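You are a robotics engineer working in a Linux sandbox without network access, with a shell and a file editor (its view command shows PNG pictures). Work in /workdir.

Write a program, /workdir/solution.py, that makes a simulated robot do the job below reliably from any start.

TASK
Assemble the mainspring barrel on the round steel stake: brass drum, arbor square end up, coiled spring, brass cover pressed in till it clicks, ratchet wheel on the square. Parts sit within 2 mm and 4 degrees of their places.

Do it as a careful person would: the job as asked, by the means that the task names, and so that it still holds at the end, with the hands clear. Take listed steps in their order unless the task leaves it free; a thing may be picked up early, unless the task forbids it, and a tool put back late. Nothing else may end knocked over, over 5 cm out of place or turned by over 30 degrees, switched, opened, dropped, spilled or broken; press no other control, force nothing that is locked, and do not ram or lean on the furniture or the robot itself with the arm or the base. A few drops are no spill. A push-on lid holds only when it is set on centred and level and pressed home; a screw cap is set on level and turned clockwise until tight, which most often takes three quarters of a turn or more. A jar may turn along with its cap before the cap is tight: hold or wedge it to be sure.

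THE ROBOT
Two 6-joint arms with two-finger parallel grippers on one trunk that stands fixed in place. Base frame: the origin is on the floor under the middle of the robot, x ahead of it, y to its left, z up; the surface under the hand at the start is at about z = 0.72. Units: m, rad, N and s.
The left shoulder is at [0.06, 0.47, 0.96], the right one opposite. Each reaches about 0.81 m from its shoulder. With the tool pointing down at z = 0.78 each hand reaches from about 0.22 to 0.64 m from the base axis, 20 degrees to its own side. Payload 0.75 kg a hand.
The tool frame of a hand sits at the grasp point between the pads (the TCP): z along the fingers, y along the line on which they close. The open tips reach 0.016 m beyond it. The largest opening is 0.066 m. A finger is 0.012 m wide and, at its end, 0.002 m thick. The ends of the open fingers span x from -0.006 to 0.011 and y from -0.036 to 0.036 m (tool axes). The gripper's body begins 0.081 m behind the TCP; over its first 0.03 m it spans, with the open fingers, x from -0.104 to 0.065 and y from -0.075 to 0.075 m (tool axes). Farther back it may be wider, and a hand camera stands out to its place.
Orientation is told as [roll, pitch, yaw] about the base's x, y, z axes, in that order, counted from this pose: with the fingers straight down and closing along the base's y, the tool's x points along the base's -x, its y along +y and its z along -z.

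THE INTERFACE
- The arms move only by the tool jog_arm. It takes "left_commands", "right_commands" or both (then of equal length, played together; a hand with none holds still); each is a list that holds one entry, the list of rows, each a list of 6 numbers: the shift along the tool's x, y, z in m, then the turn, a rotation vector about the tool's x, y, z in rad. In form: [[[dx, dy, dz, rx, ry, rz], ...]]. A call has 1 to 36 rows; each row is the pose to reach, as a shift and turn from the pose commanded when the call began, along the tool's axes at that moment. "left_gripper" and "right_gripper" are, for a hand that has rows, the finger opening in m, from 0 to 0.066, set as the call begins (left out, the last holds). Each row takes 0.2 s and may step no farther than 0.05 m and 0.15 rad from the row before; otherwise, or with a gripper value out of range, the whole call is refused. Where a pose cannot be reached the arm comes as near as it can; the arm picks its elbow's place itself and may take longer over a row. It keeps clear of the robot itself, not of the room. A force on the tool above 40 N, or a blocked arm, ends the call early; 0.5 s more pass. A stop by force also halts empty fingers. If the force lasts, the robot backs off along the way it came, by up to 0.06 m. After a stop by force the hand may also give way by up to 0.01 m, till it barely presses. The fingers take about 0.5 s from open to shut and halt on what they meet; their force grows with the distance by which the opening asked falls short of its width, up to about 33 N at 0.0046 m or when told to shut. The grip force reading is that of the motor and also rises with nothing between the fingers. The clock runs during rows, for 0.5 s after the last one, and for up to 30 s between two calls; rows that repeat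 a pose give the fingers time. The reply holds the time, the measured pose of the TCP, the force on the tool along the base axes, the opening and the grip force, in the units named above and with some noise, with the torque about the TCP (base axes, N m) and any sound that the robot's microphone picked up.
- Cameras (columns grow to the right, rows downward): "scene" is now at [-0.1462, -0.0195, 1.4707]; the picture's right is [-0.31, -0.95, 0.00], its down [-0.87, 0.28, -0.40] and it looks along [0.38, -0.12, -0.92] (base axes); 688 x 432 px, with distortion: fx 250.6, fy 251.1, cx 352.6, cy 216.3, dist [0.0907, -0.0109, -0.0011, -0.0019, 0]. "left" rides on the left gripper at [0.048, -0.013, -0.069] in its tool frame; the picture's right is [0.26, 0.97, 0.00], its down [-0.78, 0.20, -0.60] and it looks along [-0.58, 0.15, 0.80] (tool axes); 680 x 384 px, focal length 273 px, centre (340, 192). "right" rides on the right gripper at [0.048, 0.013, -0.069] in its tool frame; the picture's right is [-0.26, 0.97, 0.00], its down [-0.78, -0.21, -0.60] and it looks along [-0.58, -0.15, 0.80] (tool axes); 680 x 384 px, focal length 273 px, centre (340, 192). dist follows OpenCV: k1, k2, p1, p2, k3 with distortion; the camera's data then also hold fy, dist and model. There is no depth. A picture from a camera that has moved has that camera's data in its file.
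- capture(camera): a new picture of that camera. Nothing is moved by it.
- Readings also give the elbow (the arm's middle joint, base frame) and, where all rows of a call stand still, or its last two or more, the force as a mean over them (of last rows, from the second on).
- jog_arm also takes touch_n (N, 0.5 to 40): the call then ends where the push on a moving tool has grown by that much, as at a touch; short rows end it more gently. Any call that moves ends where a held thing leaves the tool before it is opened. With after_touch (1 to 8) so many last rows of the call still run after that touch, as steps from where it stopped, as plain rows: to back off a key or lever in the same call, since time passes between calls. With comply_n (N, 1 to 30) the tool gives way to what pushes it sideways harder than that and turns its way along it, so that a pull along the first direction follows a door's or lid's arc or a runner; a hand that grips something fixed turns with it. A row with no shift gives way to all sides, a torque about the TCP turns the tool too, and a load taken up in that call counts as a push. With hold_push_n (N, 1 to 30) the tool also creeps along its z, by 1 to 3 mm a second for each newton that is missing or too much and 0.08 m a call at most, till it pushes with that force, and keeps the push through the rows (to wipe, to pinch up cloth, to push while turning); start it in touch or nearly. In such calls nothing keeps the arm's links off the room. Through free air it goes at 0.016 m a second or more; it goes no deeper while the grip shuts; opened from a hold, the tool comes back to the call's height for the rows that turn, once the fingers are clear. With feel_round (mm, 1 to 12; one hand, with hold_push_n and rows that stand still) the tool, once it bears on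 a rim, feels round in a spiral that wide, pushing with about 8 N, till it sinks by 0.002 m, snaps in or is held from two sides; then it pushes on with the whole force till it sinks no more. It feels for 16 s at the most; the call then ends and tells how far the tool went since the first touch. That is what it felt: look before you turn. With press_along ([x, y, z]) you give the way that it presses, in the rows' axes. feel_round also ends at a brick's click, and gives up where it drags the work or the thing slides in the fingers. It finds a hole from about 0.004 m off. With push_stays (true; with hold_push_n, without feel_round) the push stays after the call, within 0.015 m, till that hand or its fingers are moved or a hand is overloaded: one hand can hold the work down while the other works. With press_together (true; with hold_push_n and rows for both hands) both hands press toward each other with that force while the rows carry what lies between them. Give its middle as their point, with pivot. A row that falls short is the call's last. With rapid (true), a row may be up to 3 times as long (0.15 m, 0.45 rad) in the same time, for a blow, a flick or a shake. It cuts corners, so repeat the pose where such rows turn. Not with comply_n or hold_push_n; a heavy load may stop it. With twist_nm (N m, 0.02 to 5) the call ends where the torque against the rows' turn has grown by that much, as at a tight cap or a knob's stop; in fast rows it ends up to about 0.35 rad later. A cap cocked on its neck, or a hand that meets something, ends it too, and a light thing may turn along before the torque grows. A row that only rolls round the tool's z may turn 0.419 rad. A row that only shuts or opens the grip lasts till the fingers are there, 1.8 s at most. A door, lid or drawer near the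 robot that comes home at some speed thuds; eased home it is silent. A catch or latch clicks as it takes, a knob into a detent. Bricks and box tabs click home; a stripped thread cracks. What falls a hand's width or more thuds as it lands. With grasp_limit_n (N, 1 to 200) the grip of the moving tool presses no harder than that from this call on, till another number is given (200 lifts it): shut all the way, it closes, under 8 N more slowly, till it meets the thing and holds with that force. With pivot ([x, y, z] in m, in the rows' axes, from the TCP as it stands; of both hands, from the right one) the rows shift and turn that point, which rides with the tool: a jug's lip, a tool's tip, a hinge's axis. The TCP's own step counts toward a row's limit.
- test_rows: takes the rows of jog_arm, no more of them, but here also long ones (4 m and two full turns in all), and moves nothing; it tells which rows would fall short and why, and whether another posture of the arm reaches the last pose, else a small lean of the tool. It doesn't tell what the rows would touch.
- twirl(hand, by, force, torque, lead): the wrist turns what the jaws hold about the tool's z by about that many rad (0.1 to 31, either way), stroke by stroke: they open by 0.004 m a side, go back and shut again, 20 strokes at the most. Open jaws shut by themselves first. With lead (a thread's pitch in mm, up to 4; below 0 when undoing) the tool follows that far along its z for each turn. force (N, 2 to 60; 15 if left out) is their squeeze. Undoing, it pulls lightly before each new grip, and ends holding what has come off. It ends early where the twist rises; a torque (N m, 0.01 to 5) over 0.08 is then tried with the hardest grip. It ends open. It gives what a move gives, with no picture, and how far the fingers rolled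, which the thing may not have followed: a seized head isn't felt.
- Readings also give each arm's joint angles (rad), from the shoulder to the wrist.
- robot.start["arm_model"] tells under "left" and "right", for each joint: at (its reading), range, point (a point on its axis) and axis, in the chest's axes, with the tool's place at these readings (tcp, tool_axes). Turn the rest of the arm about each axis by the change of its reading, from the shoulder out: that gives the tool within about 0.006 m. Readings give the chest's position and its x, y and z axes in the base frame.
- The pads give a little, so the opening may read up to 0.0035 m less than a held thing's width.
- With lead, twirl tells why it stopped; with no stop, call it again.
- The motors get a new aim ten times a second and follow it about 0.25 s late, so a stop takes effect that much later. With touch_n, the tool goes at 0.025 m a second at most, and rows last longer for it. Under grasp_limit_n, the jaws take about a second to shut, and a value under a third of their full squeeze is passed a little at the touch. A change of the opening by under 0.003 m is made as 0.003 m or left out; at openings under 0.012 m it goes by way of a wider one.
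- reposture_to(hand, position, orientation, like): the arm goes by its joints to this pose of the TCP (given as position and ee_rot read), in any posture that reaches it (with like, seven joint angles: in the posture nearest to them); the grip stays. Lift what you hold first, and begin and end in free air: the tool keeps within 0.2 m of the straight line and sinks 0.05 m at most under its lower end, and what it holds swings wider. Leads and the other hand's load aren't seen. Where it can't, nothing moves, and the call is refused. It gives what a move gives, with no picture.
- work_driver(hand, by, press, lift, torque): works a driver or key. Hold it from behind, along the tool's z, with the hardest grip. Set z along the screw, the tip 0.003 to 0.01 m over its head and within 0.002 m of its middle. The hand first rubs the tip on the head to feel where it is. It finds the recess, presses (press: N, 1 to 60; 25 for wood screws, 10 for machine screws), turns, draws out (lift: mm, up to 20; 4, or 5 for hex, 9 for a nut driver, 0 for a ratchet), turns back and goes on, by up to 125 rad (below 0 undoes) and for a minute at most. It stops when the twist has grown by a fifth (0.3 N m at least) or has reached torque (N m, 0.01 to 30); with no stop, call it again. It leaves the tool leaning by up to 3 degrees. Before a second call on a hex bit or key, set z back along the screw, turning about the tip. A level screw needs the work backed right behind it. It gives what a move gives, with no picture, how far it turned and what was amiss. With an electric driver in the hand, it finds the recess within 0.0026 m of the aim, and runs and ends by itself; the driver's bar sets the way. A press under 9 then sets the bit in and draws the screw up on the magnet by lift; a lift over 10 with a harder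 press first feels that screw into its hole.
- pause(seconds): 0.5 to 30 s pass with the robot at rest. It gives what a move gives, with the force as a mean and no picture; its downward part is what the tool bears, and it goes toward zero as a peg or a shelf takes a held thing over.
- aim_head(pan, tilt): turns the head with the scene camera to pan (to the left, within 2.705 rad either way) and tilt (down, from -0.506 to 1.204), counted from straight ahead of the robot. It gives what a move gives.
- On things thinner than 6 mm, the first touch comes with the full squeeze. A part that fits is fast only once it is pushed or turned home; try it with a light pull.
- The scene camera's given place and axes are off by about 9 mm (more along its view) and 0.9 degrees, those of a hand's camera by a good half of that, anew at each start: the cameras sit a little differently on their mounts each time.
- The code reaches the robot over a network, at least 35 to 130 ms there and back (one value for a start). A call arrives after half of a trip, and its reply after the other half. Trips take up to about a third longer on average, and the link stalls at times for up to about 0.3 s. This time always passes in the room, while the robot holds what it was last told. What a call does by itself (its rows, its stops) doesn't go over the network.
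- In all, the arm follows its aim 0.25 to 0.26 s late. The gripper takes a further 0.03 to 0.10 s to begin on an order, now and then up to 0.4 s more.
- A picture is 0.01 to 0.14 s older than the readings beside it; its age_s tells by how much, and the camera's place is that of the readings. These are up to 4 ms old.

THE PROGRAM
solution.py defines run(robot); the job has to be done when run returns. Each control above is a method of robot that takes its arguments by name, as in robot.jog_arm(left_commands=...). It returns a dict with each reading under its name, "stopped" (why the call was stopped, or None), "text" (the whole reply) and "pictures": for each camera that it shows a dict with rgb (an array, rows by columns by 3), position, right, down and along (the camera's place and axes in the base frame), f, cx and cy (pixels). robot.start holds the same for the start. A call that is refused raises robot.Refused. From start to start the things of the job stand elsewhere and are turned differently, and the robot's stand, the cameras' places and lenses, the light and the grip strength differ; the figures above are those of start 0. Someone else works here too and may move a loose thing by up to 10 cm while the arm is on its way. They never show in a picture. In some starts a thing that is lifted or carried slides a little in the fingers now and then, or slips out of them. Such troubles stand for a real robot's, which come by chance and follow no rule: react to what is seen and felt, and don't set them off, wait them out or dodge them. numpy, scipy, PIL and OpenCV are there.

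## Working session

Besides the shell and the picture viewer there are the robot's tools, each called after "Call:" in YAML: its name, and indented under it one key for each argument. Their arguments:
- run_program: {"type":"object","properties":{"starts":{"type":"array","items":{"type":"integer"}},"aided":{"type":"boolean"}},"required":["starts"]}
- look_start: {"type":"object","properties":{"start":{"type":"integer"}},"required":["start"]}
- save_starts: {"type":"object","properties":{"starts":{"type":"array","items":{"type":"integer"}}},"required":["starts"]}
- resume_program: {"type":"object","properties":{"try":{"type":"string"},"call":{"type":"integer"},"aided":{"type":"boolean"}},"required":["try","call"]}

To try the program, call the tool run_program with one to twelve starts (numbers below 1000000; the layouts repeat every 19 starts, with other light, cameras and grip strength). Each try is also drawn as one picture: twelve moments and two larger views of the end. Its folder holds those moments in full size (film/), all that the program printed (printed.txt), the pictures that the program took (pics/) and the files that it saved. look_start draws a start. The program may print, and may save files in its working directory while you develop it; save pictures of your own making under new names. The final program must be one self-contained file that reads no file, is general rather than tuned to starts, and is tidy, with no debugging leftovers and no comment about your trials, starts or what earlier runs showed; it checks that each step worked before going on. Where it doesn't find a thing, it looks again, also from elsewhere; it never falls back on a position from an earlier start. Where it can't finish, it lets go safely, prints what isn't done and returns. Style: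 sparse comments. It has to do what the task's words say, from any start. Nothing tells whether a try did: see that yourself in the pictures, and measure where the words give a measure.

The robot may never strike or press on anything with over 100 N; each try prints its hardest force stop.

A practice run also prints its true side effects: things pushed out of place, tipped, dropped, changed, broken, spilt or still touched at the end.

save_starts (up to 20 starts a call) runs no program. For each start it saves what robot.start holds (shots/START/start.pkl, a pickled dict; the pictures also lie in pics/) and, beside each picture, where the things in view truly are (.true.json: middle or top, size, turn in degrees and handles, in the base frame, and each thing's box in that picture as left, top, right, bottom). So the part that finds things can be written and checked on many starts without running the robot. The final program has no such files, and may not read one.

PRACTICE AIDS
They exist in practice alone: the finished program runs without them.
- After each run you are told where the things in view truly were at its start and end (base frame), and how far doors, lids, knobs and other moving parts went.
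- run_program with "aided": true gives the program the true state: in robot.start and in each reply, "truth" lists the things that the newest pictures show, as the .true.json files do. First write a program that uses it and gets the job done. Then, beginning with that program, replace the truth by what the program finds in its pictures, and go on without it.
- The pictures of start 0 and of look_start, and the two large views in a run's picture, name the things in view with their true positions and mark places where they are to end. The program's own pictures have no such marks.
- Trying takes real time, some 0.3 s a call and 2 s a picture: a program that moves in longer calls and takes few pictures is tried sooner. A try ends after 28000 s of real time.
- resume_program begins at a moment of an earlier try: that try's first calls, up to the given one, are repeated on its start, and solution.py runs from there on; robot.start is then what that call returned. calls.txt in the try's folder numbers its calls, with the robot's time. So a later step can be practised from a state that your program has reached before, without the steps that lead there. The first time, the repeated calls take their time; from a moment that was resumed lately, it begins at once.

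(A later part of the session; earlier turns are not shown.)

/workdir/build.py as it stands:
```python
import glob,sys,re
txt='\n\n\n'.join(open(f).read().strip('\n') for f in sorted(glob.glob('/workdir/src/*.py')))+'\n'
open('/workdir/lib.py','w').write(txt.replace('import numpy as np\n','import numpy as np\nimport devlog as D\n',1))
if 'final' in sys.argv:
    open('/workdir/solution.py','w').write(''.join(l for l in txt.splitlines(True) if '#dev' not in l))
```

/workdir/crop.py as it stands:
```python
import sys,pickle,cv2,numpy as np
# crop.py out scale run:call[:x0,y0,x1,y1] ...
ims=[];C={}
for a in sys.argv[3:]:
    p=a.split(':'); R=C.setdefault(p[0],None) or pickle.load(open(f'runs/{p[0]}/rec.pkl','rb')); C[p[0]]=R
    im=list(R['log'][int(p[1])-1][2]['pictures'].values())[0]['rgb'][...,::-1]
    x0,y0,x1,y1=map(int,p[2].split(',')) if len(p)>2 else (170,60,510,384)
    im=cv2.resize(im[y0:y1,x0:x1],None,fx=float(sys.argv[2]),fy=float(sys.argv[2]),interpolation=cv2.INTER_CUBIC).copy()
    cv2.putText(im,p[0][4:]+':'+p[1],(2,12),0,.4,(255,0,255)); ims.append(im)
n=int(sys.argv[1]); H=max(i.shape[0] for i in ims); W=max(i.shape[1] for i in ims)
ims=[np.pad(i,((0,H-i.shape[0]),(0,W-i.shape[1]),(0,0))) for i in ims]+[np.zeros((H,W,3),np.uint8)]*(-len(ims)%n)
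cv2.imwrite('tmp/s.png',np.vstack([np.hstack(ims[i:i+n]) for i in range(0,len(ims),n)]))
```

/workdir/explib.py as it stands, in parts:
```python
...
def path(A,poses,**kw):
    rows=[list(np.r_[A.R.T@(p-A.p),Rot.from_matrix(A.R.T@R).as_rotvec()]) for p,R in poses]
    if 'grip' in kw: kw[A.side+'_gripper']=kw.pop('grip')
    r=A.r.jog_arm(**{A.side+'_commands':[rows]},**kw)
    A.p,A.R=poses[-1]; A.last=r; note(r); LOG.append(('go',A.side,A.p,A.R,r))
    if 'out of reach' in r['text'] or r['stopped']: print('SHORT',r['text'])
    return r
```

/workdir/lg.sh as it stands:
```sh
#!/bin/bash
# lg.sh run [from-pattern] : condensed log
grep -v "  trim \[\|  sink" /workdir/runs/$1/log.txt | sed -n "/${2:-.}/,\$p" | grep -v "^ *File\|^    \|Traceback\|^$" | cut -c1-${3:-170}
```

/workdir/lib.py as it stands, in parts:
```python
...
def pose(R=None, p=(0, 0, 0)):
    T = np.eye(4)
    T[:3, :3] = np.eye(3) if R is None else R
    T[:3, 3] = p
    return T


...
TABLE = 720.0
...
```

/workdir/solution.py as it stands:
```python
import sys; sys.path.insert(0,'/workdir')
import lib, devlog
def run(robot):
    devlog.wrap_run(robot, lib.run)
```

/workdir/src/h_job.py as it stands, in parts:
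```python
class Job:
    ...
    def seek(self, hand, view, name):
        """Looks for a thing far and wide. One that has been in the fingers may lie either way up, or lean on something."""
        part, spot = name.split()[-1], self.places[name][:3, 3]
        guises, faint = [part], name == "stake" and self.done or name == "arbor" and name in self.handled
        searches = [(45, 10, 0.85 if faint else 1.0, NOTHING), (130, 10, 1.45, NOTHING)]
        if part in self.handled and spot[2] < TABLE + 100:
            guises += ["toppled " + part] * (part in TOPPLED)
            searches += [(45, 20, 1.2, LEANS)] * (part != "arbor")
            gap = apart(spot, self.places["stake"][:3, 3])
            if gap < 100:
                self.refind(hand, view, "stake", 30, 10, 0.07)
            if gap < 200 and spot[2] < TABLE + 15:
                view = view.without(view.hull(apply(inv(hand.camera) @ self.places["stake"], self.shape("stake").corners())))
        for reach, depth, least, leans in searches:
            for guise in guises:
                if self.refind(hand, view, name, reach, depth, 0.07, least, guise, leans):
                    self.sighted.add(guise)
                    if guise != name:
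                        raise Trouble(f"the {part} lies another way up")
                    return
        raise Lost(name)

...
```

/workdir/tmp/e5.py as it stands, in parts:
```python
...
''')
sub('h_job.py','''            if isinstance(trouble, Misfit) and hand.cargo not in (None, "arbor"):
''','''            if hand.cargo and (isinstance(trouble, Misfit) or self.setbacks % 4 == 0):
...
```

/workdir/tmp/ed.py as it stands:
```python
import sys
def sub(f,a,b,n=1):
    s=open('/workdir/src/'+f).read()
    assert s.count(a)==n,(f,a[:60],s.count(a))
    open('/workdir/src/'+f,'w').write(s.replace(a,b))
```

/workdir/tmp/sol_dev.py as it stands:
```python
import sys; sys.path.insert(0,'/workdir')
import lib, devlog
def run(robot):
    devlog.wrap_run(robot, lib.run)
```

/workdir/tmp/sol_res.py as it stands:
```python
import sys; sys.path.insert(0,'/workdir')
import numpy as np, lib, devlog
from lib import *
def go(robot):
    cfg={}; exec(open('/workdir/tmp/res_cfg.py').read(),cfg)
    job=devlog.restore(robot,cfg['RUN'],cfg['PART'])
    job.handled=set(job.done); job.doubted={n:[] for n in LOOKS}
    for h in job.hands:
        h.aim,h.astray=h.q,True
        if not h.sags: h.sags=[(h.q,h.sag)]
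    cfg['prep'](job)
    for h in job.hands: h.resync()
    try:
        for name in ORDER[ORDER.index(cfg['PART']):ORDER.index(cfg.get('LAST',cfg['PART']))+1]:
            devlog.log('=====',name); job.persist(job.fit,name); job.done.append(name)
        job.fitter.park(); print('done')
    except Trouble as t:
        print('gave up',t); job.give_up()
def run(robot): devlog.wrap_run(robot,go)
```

```bash
cd /workdir; cat > tmp/res_cfg.py <<'E'
from lib import *
CASES={322.2:('038_start133',(386,-27)),426.7:('038_start131',(467,48))}
for l in open('/workdir/runs/038_start135/calls.txt'):
    if l.startswith('291 '): CASES[float(l.split()[1])]=('038_start135',(585,68))
RUN,XY=CASES[min(CASES,key=lambda t:abs(t-TIME))]
PART=LAST='cover'
def prep(job):
    job.handled.add('cover'); job.places['cover']=pose(p=(*XY,720))
E
sed -i "s/cfg={}; exec/cfg={'TIME':robot.start['time_s']}; exec/" tmp/sol_res.py; grep "^291 " runs/038_start135/calls.txt; cp tmp/sol_res.py solution.py; python3 -c "import solution" && echo ok
```

```text
291 446.9 s capture
ok
```

Call:
resume_program:
  try: "038_start133"
  call: 235
  aided: true

```text
start 133: the program ran to its end; ended at 1084 s after 112 calls; force stops 0; side effects: none; picture: runs/040_start133/film.png
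truly, at the start (base frame, m): toothed barrel drum middle [0.315, 0.176, 0.731], turned 76.0 degrees; barrel arbor middle [0.405, 0.2, 0.758], turned -85.0 degrees; coiled mainspring middle [0.44, 0.11, 0.727], turned 66.0 degrees; ratchet wheel middle [0.32, -0.096, 0.726], turned 10.0 degrees; barrel cover middle [0.33, -0.326, 0.725], turned 128.0 degrees; arbor block middle [0.405, 0.2, 0.731], turned -85.0 degrees; round steel stake middle [0.42, 0.0, 0.735], turned -90.0 degrees; solder reel middle [0.545, 0.105, 0.732], turned 90.0 degrees; steel parts tray middle [0.56, 0.225, 0.729], turned 92.0 degrees; socket switch middle [0.578, -0.016, 0.751], turned to -12.0 degrees (shut -12.0, open 12.0); soldering iron rest middle [0.67, 0.13, 0.736], turned 90.0 degrees
truly, at the end (base frame, m): toothed barrel drum middle [0.42, -0.001, 0.757], turned -17.0 degrees; barrel arbor middle [0.42, -0.001, 0.766], turned -124.0 degrees; coiled mainspring middle [0.42, -0.001, 0.757], turned 58.0 degrees; ratchet wheel middle [0.32, -0.096, 0.726], turned 10.0 degrees; barrel cover middle [0.38, -0.029, 0.742], turned -76.0 degrees; tub lid middle [0.538, -0.725, 0.756], turned 90.0 degrees; black screw tub middle [0.538, -0.725, 0.739], turned 90.0 degrees; arbor block middle [0.405, 0.2, 0.731], turned -85.0 degrees; steel parts tray middle [0.56, 0.225, 0.729], turned 92.0 degrees
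truly, parts that move: socket switch turns from -12 (shut) to 12 (open) degrees: -12 at the start, -12 to -12 on the way, -12 at the end; lighter button slides from 0 (shut) to 4 (open) mm: -0 at the start, -0 to -0 on the way, -0 at the end
trouble: the cover was not found
trouble: the cover was not found
trouble: the cover was not found
trouble: the cover was not found
trouble: the cover was not found
trouble: the cover was not found
trouble: the cover was not found
trouble: the cover was not found
trouble: the cover was not found
trouble: the cover was not found
trouble: the cover was not found
trouble: the cover was not found
gave up the cover was not found
```

Call:
resume_program:
  try: "038_start131"
  call: 285
  aided: true

```text
start 131: the program ran to its end; ended at 601 s after 89 calls; force stops 0; side effects: none; picture: runs/041_start131/film.png
truly, at the start (base frame, m): toothed barrel drum middle [0.423, 0.205, 0.731], turned 18.0 degrees; barrel arbor middle [0.408, 0.296, 0.758], turned -89.0 degrees; coiled mainspring middle [0.412, -0.024, 0.727], turned 17.0 degrees; ratchet wheel middle [0.543, -0.096, 0.726], turned 55.0 degrees; barrel cover middle [0.303, 0.15, 0.725], turned 29.0 degrees; arbor block middle [0.408, 0.296, 0.731], turned -89.0 degrees; steel parts tray middle [0.61, 0.325, 0.729], turned 92.0 degrees; solder reel middle [0.595, 0.205, 0.732], turned 90.0 degrees; round steel stake middle [0.47, 0.1, 0.735], turned -90.0 degrees; socket switch middle [0.628, 0.085, 0.751], turned to -12.0 degrees (shut -12.0, open 12.0); soldering iron rest middle [0.72, 0.23, 0.736], turned 90.0 degrees
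truly, at the end (base frame, m): toothed barrel drum middle [0.47, 0.1, 0.757], turned -12.0 degrees; barrel arbor middle [0.47, 0.1, 0.766], turned -115.0 degrees; ratchet wheel middle [0.543, -0.096, 0.726], turned 55.0 degrees; barrel cover middle [0.47, 0.1, 0.772], turned 158.0 degrees; tub lid middle [0.588, -0.625, 0.756], turned 90.0 degrees; black screw tub middle [0.588, -0.625, 0.739], turned 90.0 degrees; arbor block middle [0.409, 0.295, 0.731], turned -89.0 degrees; steel parts tray middle [0.61, 0.325, 0.729], turned 92.0 degrees
truly, parts that move: socket switch turns from -12 (shut) to 12 (open) degrees: -12 at the start, -12 to -12 on the way, -12 at the end; lighter button slides from 0 (shut) to 4 (open) mm: -0 at the start, -0 to -0 on the way, -0 at the end
trouble: the cover did not lie free
done
```

Call:
resume_program:
  try: "038_start135"
  call: 291
  aided: true

```text
start 135: the program ran to its end; ended at 597 s after 84 calls; force stops 0; side effects: none; picture: runs/042_start135/film.png
truly, at the start (base frame, m): toothed barrel drum middle [0.417, 0.325, 0.731], turned 115.0 degrees; barrel arbor middle [0.598, 0.337, 0.758], turned -66.0 degrees; coiled mainspring middle [0.432, -0.082, 0.727], turned 81.0 degrees; ratchet wheel middle [0.451, 0.052, 0.726], turned 59.0 degrees; barrel cover middle [0.526, -0.146, 0.725], turned 64.0 degrees; arbor block middle [0.598, 0.337, 0.731], turned -66.0 degrees; round steel stake middle [0.57, 0.1, 0.735], turned -90.0 degrees; solder reel middle [0.695, 0.205, 0.732], turned 90.0 degrees; steel parts tray middle [0.71, 0.325, 0.729], turned 92.0 degrees
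truly, at the end (base frame, m): toothed barrel drum middle [0.571, 0.1, 0.757], turned -107.0 degrees; barrel arbor middle [0.57, 0.1, 0.766], turned -103.0 degrees; ratchet wheel middle [0.451, 0.052, 0.726], turned 59.0 degrees; barrel cover middle [0.571, 0.1, 0.772], turned 143.0 degrees; arbor block middle [0.597, 0.336, 0.731], turned -66.0 degrees; tub lid middle [0.688, -0.625, 0.756], turned 90.0 degrees; black screw tub middle [0.688, -0.625, 0.739], turned 90.0 degrees
truly, parts that move: socket switch turns from -12 (shut) to 12 (open) degrees: -12 at the start, -12 to -12 on the way, -12 at the end; lighter button slides from 0 (shut) to 4 (open) mm: -0 at the start, -0 to -0 on the way, -0 at the end
trouble: the left arm stopped short: stopped in row 4 (left hand): the held thi
done
```

```bash
cd /workdir; for r in 041_start131 042_start135; do ./lg.sh $r "." 150 | grep -v "seat \|^.*lag\|opened" | grep -v "refind.* 0\.[0-9][0-9] " | head -18; echo; done; ./lg.sh 040_start133 "." 150 | head -16; python3 crop.py 3 0.6 040_start133:4 041_start131:4 041_start131:10
```

```text
  3 ===== cover
  4 yaw left 3.67 cost 24.30 [0.9 1.1 0.8 -0.4 1.2 -1.5]
  7 refind stake 1.65 False d [1.1 0.1 -0.5] sag [1.0 2.7 -1.9] at [467.5 103.0 716.3]
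  7 refind cover 1.71 False d [-2.1 4.4 3.9] sag [1.0 2.7 -1.9] at [464.9 52.4 733.9]
  7 lift clear right -2.21 4.58 0.60 13.82 (array([467.,  46., 741.]), 51, -180.0)
 10 refind stake 1.19 False d [-0.6 -2.9 -1.2] sag [-0.2 0.6 -0.1] at [466.9 100.0 715.1]
 10 refind cover 1.43 False d [-0.2 -3.4 0.0] sag [-0.2 0.6 -0.1] at [464.7 49.0 733.9]
 12 refind cover 1.63 False d [-0.6 1.5 -0.2] sag [-0.2 0.6 -0.1] at [464.1 50.5 733.7]
 23 lift grip 44.10 [-0.8 -1.9 -4.1] (array([466.,  46., 741.]), 51, -179.0)
 25 spot [320.0 80.0 720.0]
 26 yaw right 5.24 cost 0.06 [0.9 1.1 1.1 0.7 0.9 1.6]
 38 TROUBLE Trouble('the cover did not lie free')
 40 yaw left 4.97 cost 0.28 [1.0 1.0 1.0 -0.1 1.5 -0.2]
 42 refind cover 2.16 False d [-3.2 11.8 0.7] sag [4.1 1.3 -0.6] at [318.5 94.3 720.7]
 43 yaw left 4.97 cost -0.81 [1.0 1.0 1.1 -0.1 1.5 -0.3]
 45 refind cover 2.18 False d [-0.8 -1.5 0.0] sag [3.9 1.3 -0.6] at [317.7 92.7 720.8]
 47 refind cover 2.05 False d [0.1 -0.1 0.1] sag [3.8 0.9 -0.7] at [317.8 92.6 720.9]
 53 grasp miss [0.8 0.7 -0.8]

  3 ===== cover
  4 yaw left 2.23 cost 38.23 [0.6 1.1 1.0 0.3 0.5 2.6]
  7 refind stake 1.71 False d [0.5 0.6 -0.6] sag [0.5 0.1 1.1] at [569.9 101.5 717.9]
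  7 refind cover 1.73 False d [5.4 -8.7 7.9] sag [0.5 0.1 1.1] at [590.4 59.3 737.9]
  7 lift clear left -16.05 2.09 0.45 2.09 (array([592.,  54., 742.]), 59, 43.0)
  9 refind stake 1.62 False d [0.2 -0.2 -0.1] sag [0.7 0.2 1.2] at [570.2 101.3 717.8]
  9 refind cover 1.76 False d [0.2 -0.1 0.5] sag [0.7 0.2 1.2] at [590.6 59.2 738.5]
 11 refind cover 1.88 False d [0.0 0.9 -0.2] sag [0.7 0.2 1.2] at [590.6 60.1 738.3]
 20 lift grip 44.60 [3.1 -0.5 2.5] (array([594.,  54., 742.]), 58, 44.0)
 22 spot [580.0 220.0 720.0]
 23 yaw left 2.09 cost -0.10 [0.3 0.9 1.4 0.5 0.6 2.0]
 28 TOLD ['stopped in row 4 (left hand): the held thing left the tool; the commanded pose is now the measured one']
 28 TROUBLE Trouble('the left arm stopped short: stopped in row 4 (left hand): the held thing left the tool; the commanded pose is now the measured on
 33 yaw left 1.31 cost 0.43 [0.3 1.1 0.9 0.5 1.2 1.3]
 35 refind cover 2.32 False d [-10.7 -1.5 0.4] sag [1.2 -0.0 1.5] at [570.1 219.8 720.4]
 36 yaw left 1.31 cost -0.66 [0.3 1.0 1.0 0.6 1.1 1.3]
 38 refind cover 2.25 False d [1.7 0.6 -0.0] sag [0.5 -0.2 1.1] at [571.8 220.5 720.4]
 40 refind cover 2.13 False d [0.2 -0.4 -0.2] sag [-0.1 -0.0 0.8] at [572.0 220.1 720.2]

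  3 ===== cover
  4 yaw left 3.27 cost 21.63 [1.1 1.1 0.8 -0.5 1.2 -1.6]
  6 refind stake 1.50 False d [1.5 -1.2 -0.0] sag [3.8 0.1 -2.4] at [425.3 1.2 720.3]
  6 refind cover 0.53 True d [-84.2 -82.7 -37.0] sag [3.8 0.1 -2.4] at [301.8 -109.7 683.0]
  6 refind toppled cover 0.36 False d [20.1 -6.4 -8.3] sag [3.8 0.1 -2.4] at [406.1 -33.4 711.7]
  6 refind cover 0.53 True d [-84.2 -82.7 -37.0] sag [3.8 0.1 -2.4] at [301.8 -109.7 683.0]
  6 refind toppled cover 0.32 True d [-78.4 -74.0 -26.8] sag [3.8 0.1 -2.4] at [307.6 -101.0 693.2]
  6 refind cover 1.51 False d [1.9 3.6 9.9] sag [3.8 0.1 -2.4] at [387.9 -23.4 739.9]
  6 lift clear right -7.43 3.67 0.30 7.26 (array([380., -29., 742.]), 65, -76.0)
 10 refind stake 1.50 False d [-4.4 -4.3 -2.6] sag [1.1 -0.5 0.3] at [420.9 -3.1 717.7]
 10 refind cover 0.85 True d [34.8 19.7 56.0] sag [1.1 -0.5 0.3] at [422.7 -3.6 795.9]
 10 refind toppled cover 1.00 False d [2.2 -1.5 -6.9] sag [1.1 -0.5 0.3] at [390.0 -24.9 733.0]
 10 refind cover 0.97 True d [39.4 26.3 12.7] sag [1.1 -0.5 0.3] at [427.3 2.9 752.6]
 10 refind toppled cover 1.00 False d [2.2 -1.5 -6.9] sag [1.1 -0.5 0.3] at [390.0 -24.9 733.0]
 10 refind cover 1.63 True d [32.5 21.5 12.0] sag [1.1 -0.5 0.3] at [420.4 -1.8 761.9]
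 10 refind toppled cover 1.79 True d [33.7 22.1 -8.4] sag [1.1 -0.5 0.3] at [421.5 -1.2 741.5]Traceback (most recent call last):
  File "/workdir/crop.py", line 6, in <module>
    im=list(R['log'][int(p[1])-1][2]['pictures'].values())[0]['rgb'][...,::-1]
       ~~~~~~~~~~~~~~~~~~~~~~~~~~~~~~~~~~~~~~~~~~~~~~~~~~~^^^
IndexError: list index out of range
```

```bash
cd /workdir; python3 - <<'E'
import sys; sys.path.insert(0,'tmp')
from ed import sub
sub('h_job.py','if gap < 200 and spot[2] < TABLE + 15:','if gap < 200 and spot[2] < self.places["stake"][2, 3] + 32:')
E
python3 build.py; python3 -c "import solution" && echo ok
```

```text
ok
```

Call:
resume_program:
  try: "038_start133"
  call: 235
  aided: true

```text
start 133: the program ran to its end; ended at 596 s after 150 calls; force stops 0; side effects: none; picture: runs/043_start133/film.png
truly, at the start (base frame, m): toothed barrel drum middle [0.315, 0.176, 0.731], turned 76.0 degrees; barrel arbor middle [0.405, 0.2, 0.758], turned -85.0 degrees; coiled mainspring middle [0.44, 0.11, 0.727], turned 66.0 degrees; ratchet wheel middle [0.32, -0.096, 0.726], turned 10.0 degrees; barrel cover middle [0.33, -0.326, 0.725], turned 128.0 degrees; arbor block middle [0.405, 0.2, 0.731], turned -85.0 degrees; round steel stake middle [0.42, 0.0, 0.735], turned -90.0 degrees; solder reel middle [0.545, 0.105, 0.732], turned 90.0 degrees; steel parts tray middle [0.56, 0.225, 0.729], turned 92.0 degrees; socket switch middle [0.578, -0.016, 0.751], turned to -12.0 degrees (shut -12.0, open 12.0); soldering iron rest middle [0.67, 0.13, 0.736], turned 90.0 degrees
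truly, at the end (base frame, m): toothed barrel drum middle [0.42, -0.001, 0.757], turned -18.0 degrees; barrel arbor middle [0.42, -0.002, 0.766], turned -122.0 degrees; ratchet wheel middle [0.32, -0.096, 0.726], turned 10.0 degrees; barrel cover middle [0.42, -0.001, 0.772], turned 8.0 degrees; tub lid middle [0.538, -0.725, 0.756], turned 90.0 degrees; black screw tub middle [0.538, -0.725, 0.739], turned 90.0 degrees; arbor block middle [0.405, 0.2, 0.731], turned -85.0 degrees; steel parts tray middle [0.56, 0.225, 0.729], turned 92.0 degrees
truly, parts that move: socket switch turns from -12 (shut) to 12 (open) degrees: -12 at the start, -12 to -12 on the way, -12 at the end
trouble: the right arm stopped short: stopped in row 10 (right hand): the held 
trouble: the cover lies another way up
done
```

```bash
cd /workdir; cat outs.py | head -30; python3 outs.py 021 022 023 025 027 034 039 | cut -c1-170
```

```text
import sys,glob,pickle,numpy as np
for f in sorted(sum([glob.glob(f'runs/{p}*/rec.pkl') for p in sys.argv[1:]],[])):
    txt=open(f.replace('rec.pkl','log.txt')).read()
    if 'left the tool' not in txt: continue
    L=pickle.load(open(f,'rb'))['log']
    for i,(n,kw,r,t) in enumerate(L):
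        if 'left the tool' in str(r.get('stopped')):
            side='left' if 'left hand' in r['stopped'] else 'right'
            j=max(k for k in range(i) if L[k][1].get(side+'_gripper')==0)
            g=L[j][2]
            print(f.split('/')[1],i+1,side,'w',g[side+'_gripper_width'],'dt',round(r['time_s']-g['time_s'],2),'d',(1000*(np.array(r[side+'_position'])-g[side+'_position'])).round(),r['stopped'][:18],'w now',r[side+'_gripper_width'],[l for l in r['text'].split('\n') if 'heard' in l])
021_start44 216 right w 0.014 dt 5.0 d [-0. -2. 88.] stopped in row 9 ( w now 0.0 []
021_start53 178 left w 0.0148 dt 4.6 d [-2.  2. 89.] stopped in row 8 ( w now 0.0 []
021_start53 258 left w 0.0135 dt 7.0 d [ 44. -29.  97.] stopped in row 9 ( w now 0.0 ['heard: thud']
022_start59 206 right w 0.014 dt 9.2 d [-105.  102.   96.] stopped in row 10  w now 0.0 ['heard: thud']
023_start73 173 left w 0.015 dt 4.2 d [-0.  0. 72.] stopped in row 6 ( w now 0.0 []
023_start75 208 right w 0.0149 dt 4.1 d [-1. -1. 67.] stopped in row 6 ( w now 0.0 []
023_start75 234 right w 0.014 dt 9.3 d [-33. 114.  23.] stopped in row 7 ( w now 0.0 []
025_start69 125 right w 0.0403 dt 12.3 d [ -4. 278.  55.] stopped in row 4 ( w now 0.0 ['heard: thud']
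025_start79 286 left w 0.0139 dt 43.4 d [-4.  3. 99.] stopped in row 16  w now 0.0 []
027_start79 210 left w 0.0139 dt 7.5 d [ 78. -19.  91.] stopped in row 8 ( w now 0.0 []
027_start90 243 left w 0.0134 dt 4.8 d [ 1.  0. 93.] stopped in row 9 ( w now 0.0 []
027_start92 35 left w 0.0522 dt 4.2 d [-2. -2. 63.] stopped in row 6 ( w now 0.0 []
027_start92 137 left w 0.04 dt 4.2 d [ 1. -2. 60.] stopped in row 5 ( w now 0.0 []
027_start97 273 left w 0.014 dt 4.1 d [-2. -0. 65.] stopped in row 5 ( w now 0.0 []
027_start97 298 left w 0.014 dt 7.6 d [ 89. 110. 108.] stopped in row 8 ( w now 0.0 []
027_start97 376 left w 0.0137 dt 4.3 d [-0. -4. 78.] stopped in row 7 ( w now 0.0 []
034_start127 220 left w 0.0141 dt 8.2 d [ 45.  32. 106.] stopped in row 14  w now 0.0 []
034_start127 287 left w 0.0141 dt 24.8 d [ 21.  16. 110.] stopped in row 32  w now 0.0 []
034_start98 173 right w 0.0151 dt 2.2 d [-1.  1. 15.] stopped in row 6 ( w now 0.0 []
034_start98 232 left w 0.0145 dt 4.1 d [-6.  3. 59.] stopped in row 6 ( w now 0.0 []
039_start139 55 right w 0.0526 dt 12.0 d [-145.  137.   25.] stopped in row 1 ( w now 0.0 []
039_start140 38 left w 0.053 dt 4.1 d [-0. -2. 58.] stopped in row 5 ( w now 0.0 []
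039_start141 134 left w 0.0409 dt 6.8 d [-25. -85. 104.] stopped in row 6 ( w now 0.0 []
039_start147 202 right w 0.0147 dt 2.6 d [-0. -0. 16.] stopped in row 7 ( w now 0.0 []
039_start149 124 left w 0.0411 dt 4.2 d [-1.  0. 66.] stopped in row 6 ( w now 0.0 []
```

```bash
cd /workdir; cp tmp/sol_dev.py solution.py; python3 -c "import solution" && echo ok
```

```text
ok
```

Call:
run_program:
  starts: [150,151,152,153,154,155,156,157,158,159,160,161]
  aided: true

```text
start 150: the program ran to its end; ended at 386 s after 271 calls; force stops 0; side effects: none; picture: runs/044_start150/film.png
truly, at the start (base frame, m): toothed barrel drum middle [0.423, 0.205, 0.731], turned 18.0 degrees; barrel arbor middle [0.408, 0.296, 0.758], turned -89.0 degrees; coiled mainspring middle [0.412, -0.024, 0.727], turned 17.0 degrees; ratchet wheel middle [0.543, -0.096, 0.726], turned 55.0 degrees; barrel cover middle [0.303, 0.149, 0.725], turned 29.0 degrees; arbor block middle [0.408, 0.296, 0.731], turned -89.0 degrees; round steel stake middle [0.47, 0.1, 0.735], turned -90.0 degrees; socket switch middle [0.628, 0.084, 0.751], turned to -12.0 degrees (shut -12.0, open 12.0); solder reel middle [0.595, 0.205, 0.732], turned 90.0 degrees; steel parts tray middle [0.61, 0.325, 0.729], turned 92.0 degrees
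truly, at the end (base frame, m): toothed barrel drum middle [0.469, 0.1, 0.757], turned -2.0 degrees; barrel arbor middle [0.47, 0.1, 0.766], turned -107.0 degrees; ratchet wheel middle [0.469, 0.1, 0.783], turned 73.0 degrees; barrel cover middle [0.469, 0.1, 0.772], turned 18.0 degrees; tub lid middle [0.588, -0.625, 0.756], turned 90.0 degrees; black screw tub middle [0.588, -0.625, 0.739], turned 90.0 degrees; arbor block middle [0.408, 0.294, 0.731], turned -89.0 degrees; steel parts tray middle [0.61, 0.325, 0.729], turned 92.0 degrees
truly, parts that move: socket switch turns from -12 (shut) to 12 (open) degrees: -12 at the start, -12 to -12 on the way, -12 at the end; lighter button slides from 0 (shut) to 4 (open) mm: -0 at the start, -0 to -0 on the way, -0 at the end
The barrel is assembled.

start 151: the program ran to its end; ended at 546 s after 359 calls; force stops 0; side effects: none; picture: runs/044_start151/film.png
truly, at the start (base frame, m): toothed barrel drum middle [0.407, 0.121, 0.731], turned 157.0 degrees; barrel arbor middle [0.401, 0.258, 0.758], turned -110.0 degrees; coiled mainspring middle [0.531, -0.096, 0.727], turned 10.0 degrees; ratchet wheel middle [0.536, 0.194, 0.726], turned 108.0 degrees; barrel cover middle [0.428, -0.092, 0.725], turned -124.0 degrees; arbor block middle [0.401, 0.258, 0.731], turned -110.0 degrees; round steel stake middle [0.52, 0.1, 0.735], turned -90.0 degrees; solder reel middle [0.645, 0.205, 0.732], turned 90.0 degrees; steel parts tray middle [0.66, 0.325, 0.729], turned 92.0 degrees; socket switch middle [0.678, 0.084, 0.751], turned to -12.0 degrees (shut -12.0, open 12.0)
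truly, at the end (base frame, m): toothed barrel drum middle [0.522, 0.098, 0.757], turned 90.0 degrees; barrel arbor middle [0.522, 0.098, 0.766], turned -148.0 degrees; ratchet wheel middle [0.522, 0.098, 0.783], turned 122.0 degrees; barrel cover middle [0.522, 0.098, 0.772], turned -81.0 degrees; tub lid middle [0.638, -0.625, 0.756], turned 90.0 degrees; black screw tub middle [0.638, -0.625, 0.739], turned 90.0 degrees; arbor block middle [0.403, 0.256, 0.731], turned -110.0 degrees; steel parts tray middle [0.66, 0.325, 0.729], turned 92.0 degrees
truly, parts that move: socket switch turns from -12 (shut) to 12 (open) degrees: -12 at the start, -12 to -12 on the way, -12 at the end
trouble: the left arm stopped short: stopped in row 8 (left hand): the held thi
trouble: the right arm stopped short: stopped in row 7 (right hand): the held t
The barrel is assembled.

start 152: the program ran to its end; ended at 406 s after 284 calls; force stops 0; side effects: none; picture: runs/044_start152/film.png
truly, at the start (base frame, m): toothed barrel drum middle [0.315, 0.176, 0.731], turned 76.0 degrees; barrel arbor middle [0.405, 0.2, 0.758], turned -85.0 degrees; coiled mainspring middle [0.44, 0.11, 0.727], turned 66.0 degrees; ratchet wheel middle [0.32, -0.096, 0.726], turned 10.0 degrees; barrel cover middle [0.33, -0.326, 0.725], turned 128.0 degrees; arbor block middle [0.405, 0.2, 0.731], turned -85.0 degrees; round steel stake middle [0.42, 0.0, 0.735], turned -90.0 degrees; socket switch middle [0.578, -0.016, 0.751], turned to -12.0 degrees (shut -12.0, open 12.0); solder reel middle [0.545, 0.105, 0.732], turned 90.0 degrees; steel parts tray middle [0.56, 0.225, 0.729], turned 92.0 degrees; lighter button middle [0.687, -0.162, 0.725], slid to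 -0.0 (shut 0.0, open 0.004); orange lighter middle [0.723, -0.164, 0.725], turned -174.0 degrees; soldering iron rest middle [0.67, 0.13, 0.736], turned 90.0 degrees; movement cover middle [0.706, -0.357, 0.722], turned 19.0 degrees
truly, at the end (base frame, m): toothed barrel drum middle [0.42, -0.001, 0.757], turned 37.0 degrees; barrel arbor middle [0.42, -0.001, 0.766], turned -131.0 degrees; ratchet wheel middle [0.42, -0.001, 0.783], turned 49.0 degrees; barrel cover middle [0.42, -0.001, 0.772], turned -90.0 degrees; tub lid middle [0.538, -0.725, 0.756], turned 90.0 degrees; black screw tub middle [0.538, -0.725, 0.739], turned 90.0 degrees; arbor block middle [0.404, 0.202, 0.731], turned -85.0 degrees; steel parts tray middle [0.56, 0.225, 0.729], turned 92.0 degrees
truly, parts that move: socket switch turns from -12 (shut) to 12 (open) degrees: -12 at the start, -12 to -12 on the way, -12 at the end; lighter button slides from 0 (shut) to 4 (open) mm: -0 at the start, -0 to -0 on the way, -0 at the end
The barrel is assembled.

start 153: the program ran to its end; ended at 460 s after 305 calls; force stops 0; side effects: none; picture: runs/044_start153/film.png
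truly, at the start (base frame, m): toothed barrel drum middle [0.397, 0.132, 0.731], turned 168.0 degrees; barrel arbor middle [0.456, 0.241, 0.758], turned -87.0 degrees; coiled mainspring middle [0.334, -0.146, 0.727], turned -38.0 degrees; ratchet wheel middle [0.33, -0.043, 0.726], turned -90.0 degrees; barrel cover middle [0.494, -0.094, 0.725], turned 62.0 degrees; round steel stake middle [0.42, 0.0, 0.735], turned -90.0 degrees; socket switch middle [0.578, -0.015, 0.751], turned to -12.0 degrees (shut -12.0, open 12.0); lighter button middle [0.687, -0.162, 0.725], slid to -0.0 (shut 0.0, open 0.004); solder reel middle [0.545, 0.105, 0.732], turned 90.0 degrees; arbor block middle [0.456, 0.241, 0.731], turned -87.0 degrees; orange lighter middle [0.723, -0.164, 0.725], turned -174.0 degrees; movement cover middle [0.706, -0.357, 0.722], turned 19.0 degrees
truly, at the end (base frame, m): toothed barrel drum middle [0.421, 0.0, 0.757], turned 129.0 degrees; barrel arbor middle [0.42, 0.0, 0.766], turned -128.0 degrees; ratchet wheel middle [0.42, 0.0, 0.783], turned -38.0 degrees; barrel cover middle [0.421, 0.0, 0.772], turned 127.0 degrees; tub lid middle [0.538, -0.725, 0.756], turned 90.0 degrees; black screw tub middle [0.538, -0.725, 0.739], turned 90.0 degrees; arbor block middle [0.456, 0.24, 0.731], turned -87.0 degrees; steel parts tray middle [0.56, 0.225, 0.729], turned 92.0 degrees
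truly, parts that move: socket switch turns from -12 (shut) to 12 (open) degrees: -12 at the start, -12 to -12 on the way, -12 at the end; lighter button slides from 0 (shut) to 4 (open) mm: -0 at the start, -0 to -0 on the way, -0 at the end; meter dial turns from 0 (shut) to -100 (open) degrees: -0 at the start, -0 to -0 on the way, -0 at the end
trouble: the spring was not found
The barrel is assembled.

start 154: the program ran to its end; ended at 469 s after 315 calls; force stops 0; side effects: none; picture: runs/044_start154/film.png
truly, at the start (base frame, m): toothed barrel drum middle [0.417, 0.325, 0.731], turned 115.0 degrees; barrel arbor middle [0.598, 0.337, 0.758], turned -66.0 degrees; coiled mainspring middle [0.432, -0.082, 0.727], turned 81.0 degrees; ratchet wheel middle [0.451, 0.053, 0.726], turned 59.0 degrees; barrel cover middle [0.526, -0.146, 0.725], turned 64.0 degrees; round steel stake middle [0.57, 0.1, 0.735], turned -90.0 degrees; arbor block middle [0.598, 0.337, 0.731], turned -66.0 degrees; solder reel middle [0.695, 0.205, 0.732], turned 90.0 degrees
truly, at the end (base frame, m): toothed barrel drum middle [0.571, 0.099, 0.757], turned 44.0 degrees; barrel arbor middle [0.571, 0.1, 0.766], turned -102.0 degrees; ratchet wheel middle [0.571, 0.1, 0.783], turned 78.0 degrees; barrel cover middle [0.571, 0.099, 0.772], turned 65.0 degrees; arbor block middle [0.598, 0.337, 0.731], turned -66.0 degrees; tub lid middle [0.688, -0.625, 0.756], turned 90.0 degrees; black screw tub middle [0.688, -0.625, 0.739], turned 90.0 degrees
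truly, parts that move: socket switch turns from -12 (shut) to 12 (open) degrees: -12 at the start, -12 to -12 on the way, -12 at the end
trouble: the right arm stopped short: stopped in row 12 (right hand): the held 
The barrel is assembled.

start 155: the program ran to its end; ended at 583 s after 392 calls; force stops 0; side effects: none; picture: runs/044_start155/film.png
truly, at the start (base frame, m): toothed barrel drum middle [0.292, 0.165, 0.731], turned 74.0 degrees; barrel arbor middle [0.341, 0.284, 0.758], turned -65.0 degrees; coiled mainspring middle [0.337, -0.02, 0.727], turned 67.0 degrees; ratchet wheel middle [0.455, -0.07, 0.726], turned 89.0 degrees; barrel cover middle [0.461, -0.194, 0.725], turned 161.0 degrees; arbor block middle [0.341, 0.284, 0.731], turned -65.0 degrees; round steel stake middle [0.42, 0.1, 0.735], turned -90.0 degrees; solder reel middle [0.545, 0.205, 0.732], turned 90.0 degrees; socket switch middle [0.578, 0.084, 0.751], turned to -12.0 degrees (shut -12.0, open 12.0); steel parts tray middle [0.56, 0.325, 0.729], turned 92.0 degrees; soldering iron rest middle [0.67, 0.23, 0.736], turned 90.0 degrees; lighter button middle [0.687, -0.062, 0.725], slid to -0.0 (shut 0.0, open 0.004)
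truly, at the end (base frame, m): toothed barrel drum middle [0.42, 0.1, 0.757], turned 63.0 degrees; barrel arbor middle [0.42, 0.1, 0.766], turned -79.0 degrees; ratchet wheel middle [0.419, 0.099, 0.783], turned 11.0 degrees; barrel cover middle [0.42, 0.1, 0.772], turned -10.0 degrees; tub lid middle [0.538, -0.625, 0.756], turned 90.0 degrees; black screw tub middle [0.538, -0.625, 0.739], turned 90.0 degrees; arbor block middle [0.34, 0.284, 0.731], turned -65.0 degrees; steel parts tray middle [0.56, 0.325, 0.729], turned 92.0 degrees; solder reel middle [0.545, 0.205, 0.732], turned 90.0 degrees; stacked circuit board middle [0.721, -0.68, 0.746], turned 90.0 degrees
truly, parts that move: socket switch turns from -12 (shut) to 12 (open) degrees: -12 at the start, -12 to -12 on the way, -12 at the end; lighter button slides from 0 (shut) to 4 (open) mm: -0 at the start, -0 to -0 on the way, -0 at the end
trouble: the drum was not found
trouble: the left arm stopped short: stopped in row 7 (left hand): the held thi
trouble: the ratchet has slid to the very tips of the fingers
The barrel is assembled.

start 156: the program ran to its end; ended at 520 s after 350 calls; force stops 0; side effects: none; picture: runs/044_start156/film.png
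truly, at the start (base frame, m): toothed barrel drum middle [0.484, 0.101, 0.731], turned -149.0 degrees; barrel arbor middle [0.389, 0.21, 0.758], turned -125.0 degrees; coiled mainspring middle [0.522, -0.296, 0.727], turned 107.0 degrees; ratchet wheel middle [0.435, -0.112, 0.726], turned -153.0 degrees; barrel cover middle [0.375, 0.092, 0.725], turned 21.0 degrees; arbor block middle [0.389, 0.21, 0.731], turned -125.0 degrees; round steel stake middle [0.47, 0.0, 0.735], turned -90.0 degrees; solder reel middle [0.595, 0.105, 0.732], turned 90.0 degrees; steel parts tray middle [0.61, 0.225, 0.729], turned 92.0 degrees; socket switch middle [0.628, -0.016, 0.751], turned to -12.0 degrees (shut -12.0, open 12.0)
truly, at the end (base frame, m): toothed barrel drum middle [0.471, 0.0, 0.757], turned -30.0 degrees; barrel arbor middle [0.471, 0.0, 0.766], turned -162.0 degrees; ratchet wheel middle [0.471, -0.001, 0.783], turned -162.0 degrees; barrel cover middle [0.471, 0.0, 0.772], turned 5.0 degrees; tub lid middle [0.588, -0.725, 0.756], turned 90.0 degrees; black screw tub middle [0.588, -0.725, 0.739], turned 90.0 degrees; arbor block middle [0.389, 0.209, 0.731], turned -125.0 degrees
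truly, parts that move: socket switch turns from -12 (shut) to 12 (open) degrees: -12 at the start, -12 to -12 on the way, -12 at the end
trouble: the left arm stopped short: stopped in row 7 (left hand): the held thi
trouble: the spring was not found
The barrel is assembled.

start 157: the program ran to its end; ended at 397 s after 272 calls; force stops 0; side effects: none; picture: runs/044_start157/film.png
truly, at the start (base frame, m): toothed barrel drum middle [0.572, 0.211, 0.731], turned -91.0 degrees; barrel arbor middle [0.474, 0.266, 0.758], turned -71.0 degrees; coiled mainspring middle [0.371, 0.166, 0.727], turned 38.0 degrees; ratchet wheel middle [0.505, -0.018, 0.726], turned -178.0 degrees; barrel cover middle [0.412, -0.05, 0.725], turned -31.0 degrees; arbor block middle [0.474, 0.266, 0.731], turned -71.0 degrees; round steel stake middle [0.52, 0.1, 0.735], turned -90.0 degrees; steel parts tray middle [0.66, 0.325, 0.729], turned 92.0 degrees; solder reel middle [0.645, 0.205, 0.732], turned 90.0 degrees; socket switch middle [0.678, 0.085, 0.751], turned to -12.0 degrees (shut -12.0, open 12.0)
truly, at the end (base frame, m): toothed barrel drum middle [0.52, 0.101, 0.757], turned -107.0 degrees; barrel arbor middle [0.52, 0.101, 0.766], turned -103.0 degrees; ratchet wheel middle [0.52, 0.101, 0.783], turned 167.0 degrees; barrel cover middle [0.52, 0.101, 0.772], turned 7.0 degrees; tub lid middle [0.638, -0.625, 0.756], turned 90.0 degrees; black screw tub middle [0.638, -0.625, 0.739], turned 90.0 degrees; arbor block middle [0.475, 0.265, 0.731], turned -71.0 degrees; steel parts tray middle [0.66, 0.325, 0.729], turned 92.0 degrees
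truly, parts that move: socket switch turns from -12 (shut) to 12 (open) degrees: -12 at the start, -12 to -12 on the way, -12 at the end; lighter button slides from 0 (shut) to 4 (open) mm: -0 at the start, -0 to -0 on the way, -0 at the end
The barrel is assembled.

start 158: the program ran to its end; ended at 570 s after 360 calls; force stops 0; side effects: none; picture: runs/044_start158/film.png
truly, at the start (base frame, m): toothed barrel drum middle [0.532, -0.175, 0.731], turned -22.0 degrees; barrel arbor middle [0.52, 0.19, 0.758], turned -85.0 degrees; coiled mainspring middle [0.437, 0.216, 0.727], turned -9.0 degrees; ratchet wheel middle [0.413, -0.259, 0.726], turned -69.0 degrees; barrel cover middle [0.429, -0.117, 0.725], turned -88.0 degrees; arbor block middle [0.52, 0.19, 0.731], turned -85.0 degrees; round steel stake middle [0.52, 0.0, 0.735], turned -90.0 degrees; solder reel middle [0.645, 0.105, 0.732], turned 90.0 degrees; socket switch middle [0.678, -0.015, 0.751], turned to -12.0 degrees (shut -12.0, open 12.0); steel parts tray middle [0.66, 0.225, 0.729], turned 92.0 degrees
truly, at the end (base frame, m): toothed barrel drum middle [0.521, -0.001, 0.757], turned -60.0 degrees; barrel arbor middle [0.521, -0.001, 0.766], turned -131.0 degrees; ratchet wheel middle [0.52, -0.001, 0.783], turned 48.0 degrees; barrel cover middle [0.521, -0.001, 0.772], turned -176.0 degrees; tub lid middle [0.638, -0.725, 0.756], turned 90.0 degrees; black screw tub middle [0.638, -0.725, 0.739], turned 90.0 degrees
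truly, parts that move: socket switch turns from -12 (shut) to 12 (open) degrees: -12 at the start, -12 to -12 on the way, -12 at the end; red power button slides from 0 (shut) to 3 (open) mm: -0 at the start, -0 to -0 on the way, -0 at the end
The barrel is assembled.

start 159: the program ran to its end; ended at 368 s after 258 calls; force stops 0; side effects: none; picture: runs/044_start159/film.png
truly, at the start (base frame, m): toothed barrel drum middle [0.319, 0.261, 0.731], turned -142.0 degrees; barrel arbor middle [0.256, 0.385, 0.758], turned -90.0 degrees; coiled mainspring middle [0.29, -0.115, 0.727], turned -94.0 degrees; ratchet wheel middle [0.265, -0.03, 0.726], turned -122.0 degrees; barrel cover middle [0.279, 0.064, 0.725], turned 12.0 degrees; round steel stake middle [0.37, 0.15, 0.735], turned -90.0 degrees; steel parts tray middle [0.51, 0.375, 0.729], turned 92.0 degrees; arbor block middle [0.256, 0.385, 0.731], turned -90.0 degrees; solder reel middle [0.495, 0.255, 0.732], turned 90.0 degrees; socket switch middle [0.528, 0.134, 0.751], turned to -12.0 degrees (shut -12.0, open 12.0); soldering iron rest middle [0.62, 0.28, 0.736], turned 90.0 degrees; lighter button middle [0.637, -0.012, 0.725], slid to -0.0 (shut 0.0, open 0.004)
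truly, at the end (base frame, m): 
truly, parts that move: socket switch turns from -12 (shut) to 12 (open) degrees: -12 at the start, -12 to -12 on the way, -12 at the end; lighter button slides from 0 (shut) to 4 (open) mm: -0 at the start, -0 to -0 on the way, -0 at the end
trouble: the drum was not found
The barrel is assembled.

start 160: the program ran to its end; ended at 528 s after 330 calls; force stops 0; side effects: none; picture: runs/044_start160/film.png
truly, at the start (base frame, m): toothed barrel drum middle [0.405, -0.102, 0.731], turned -18.0 degrees; barrel arbor middle [0.332, 0.2, 0.758], turned -58.0 degrees; coiled mainspring middle [0.426, 0.142, 0.727], turned 158.0 degrees; ratchet wheel middle [0.403, -0.264, 0.726], turned -107.0 degrees; barrel cover middle [0.301, 0.016, 0.725], turned 7.0 degrees; arbor block middle [0.332, 0.2, 0.731], turned -58.0 degrees; round steel stake middle [0.42, 0.0, 0.735], turned -90.0 degrees; solder reel middle [0.545, 0.105, 0.732], turned 90.0 degrees; steel parts tray middle [0.56, 0.225, 0.729], turned 92.0 degrees; socket switch middle [0.578, -0.016, 0.751], turned to -12.0 degrees (shut -12.0, open 12.0); soldering iron rest middle [0.67, 0.13, 0.736], turned 90.0 degrees; lighter button middle [0.687, -0.162, 0.725], slid to -0.0 (shut 0.0, open 0.004)
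truly, at the end (base frame, m): toothed barrel drum middle [0.42, -0.001, 0.757], turned 35.0 degrees; barrel arbor middle [0.42, -0.001, 0.766], turned -97.0 degrees; ratchet wheel middle [0.42, -0.001, 0.783], turned -97.0 degrees; barrel cover middle [0.42, -0.001, 0.772], turned 151.0 degrees; tub lid middle [0.538, -0.725, 0.756], turned 90.0 degrees; black screw tub middle [0.538, -0.725, 0.739], turned 90.0 degrees; arbor block middle [0.332, 0.199, 0.731], turned -58.0 degrees; steel parts tray middle [0.56, 0.225, 0.729], turned 92.0 degrees
truly, parts that move: socket switch turns from -12 (shut) to 12 (open) degrees: -12 at the start, -12 to -12 on the way, -12 at the end; lighter button slides from 0 (shut) to 4 (open) mm: -0 at the start, -0 to -0 on the way, -0 at the end
trouble: the drum was not found
trouble: the left arm stopped short: stopped in row 6 (left hand): the held thi
The barrel is assembled.

start 161: the program ran to its end; ended at 418 s after 292 calls; force stops 0; side effects: none; picture: runs/044_start161/film.png
truly, at the start (base frame, m): toothed barrel drum middle [0.388, 0.16, 0.731], turned 172.0 degrees; barrel arbor middle [0.408, 0.286, 0.758], turned -106.0 degrees; coiled mainspring middle [0.307, 0.25, 0.727], turned -140.0 degrees; ratchet wheel middle [0.463, 0.139, 0.726], turned -51.0 degrees; barrel cover middle [0.399, -0.122, 0.725], turned -32.0 degrees; arbor block middle [0.408, 0.286, 0.731], turned -106.0 degrees; steel parts tray middle [0.56, 0.275, 0.729], turned 92.0 degrees; round steel stake middle [0.42, 0.05, 0.735], turned -90.0 degrees; solder reel middle [0.545, 0.155, 0.732], turned 90.0 degrees; socket switch middle [0.578, 0.034, 0.751], turned to -12.0 degrees (shut -12.0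, open 12.0); soldering iron rest middle [0.67, 0.18, 0.736], turned 90.0 degrees
truly, at the end (base frame, m): toothed barrel drum middle [0.42, 0.049, 0.757], turned 37.0 degrees; barrel arbor middle [0.42, 0.049, 0.766], turned -146.0 degrees; ratchet wheel middle [0.42, 0.049, 0.783], turned -56.0 degrees; barrel cover middle [0.42, 0.049, 0.772], turned 145.0 degrees; tub lid middle [0.538, -0.675, 0.756], turned 90.0 degrees; black screw tub middle [0.538, -0.675, 0.739], turned 90.0 degrees; arbor block middle [0.408, 0.286, 0.731], turned -106.0 degrees; steel parts tray middle [0.56, 0.275, 0.729], turned 92.0 degrees
truly, parts that move: socket switch turns from -12 (shut) to 12 (open) degrees: -12 at the start, -12 to -12 on the way, -12 at the end
The barrel is assembled.
```

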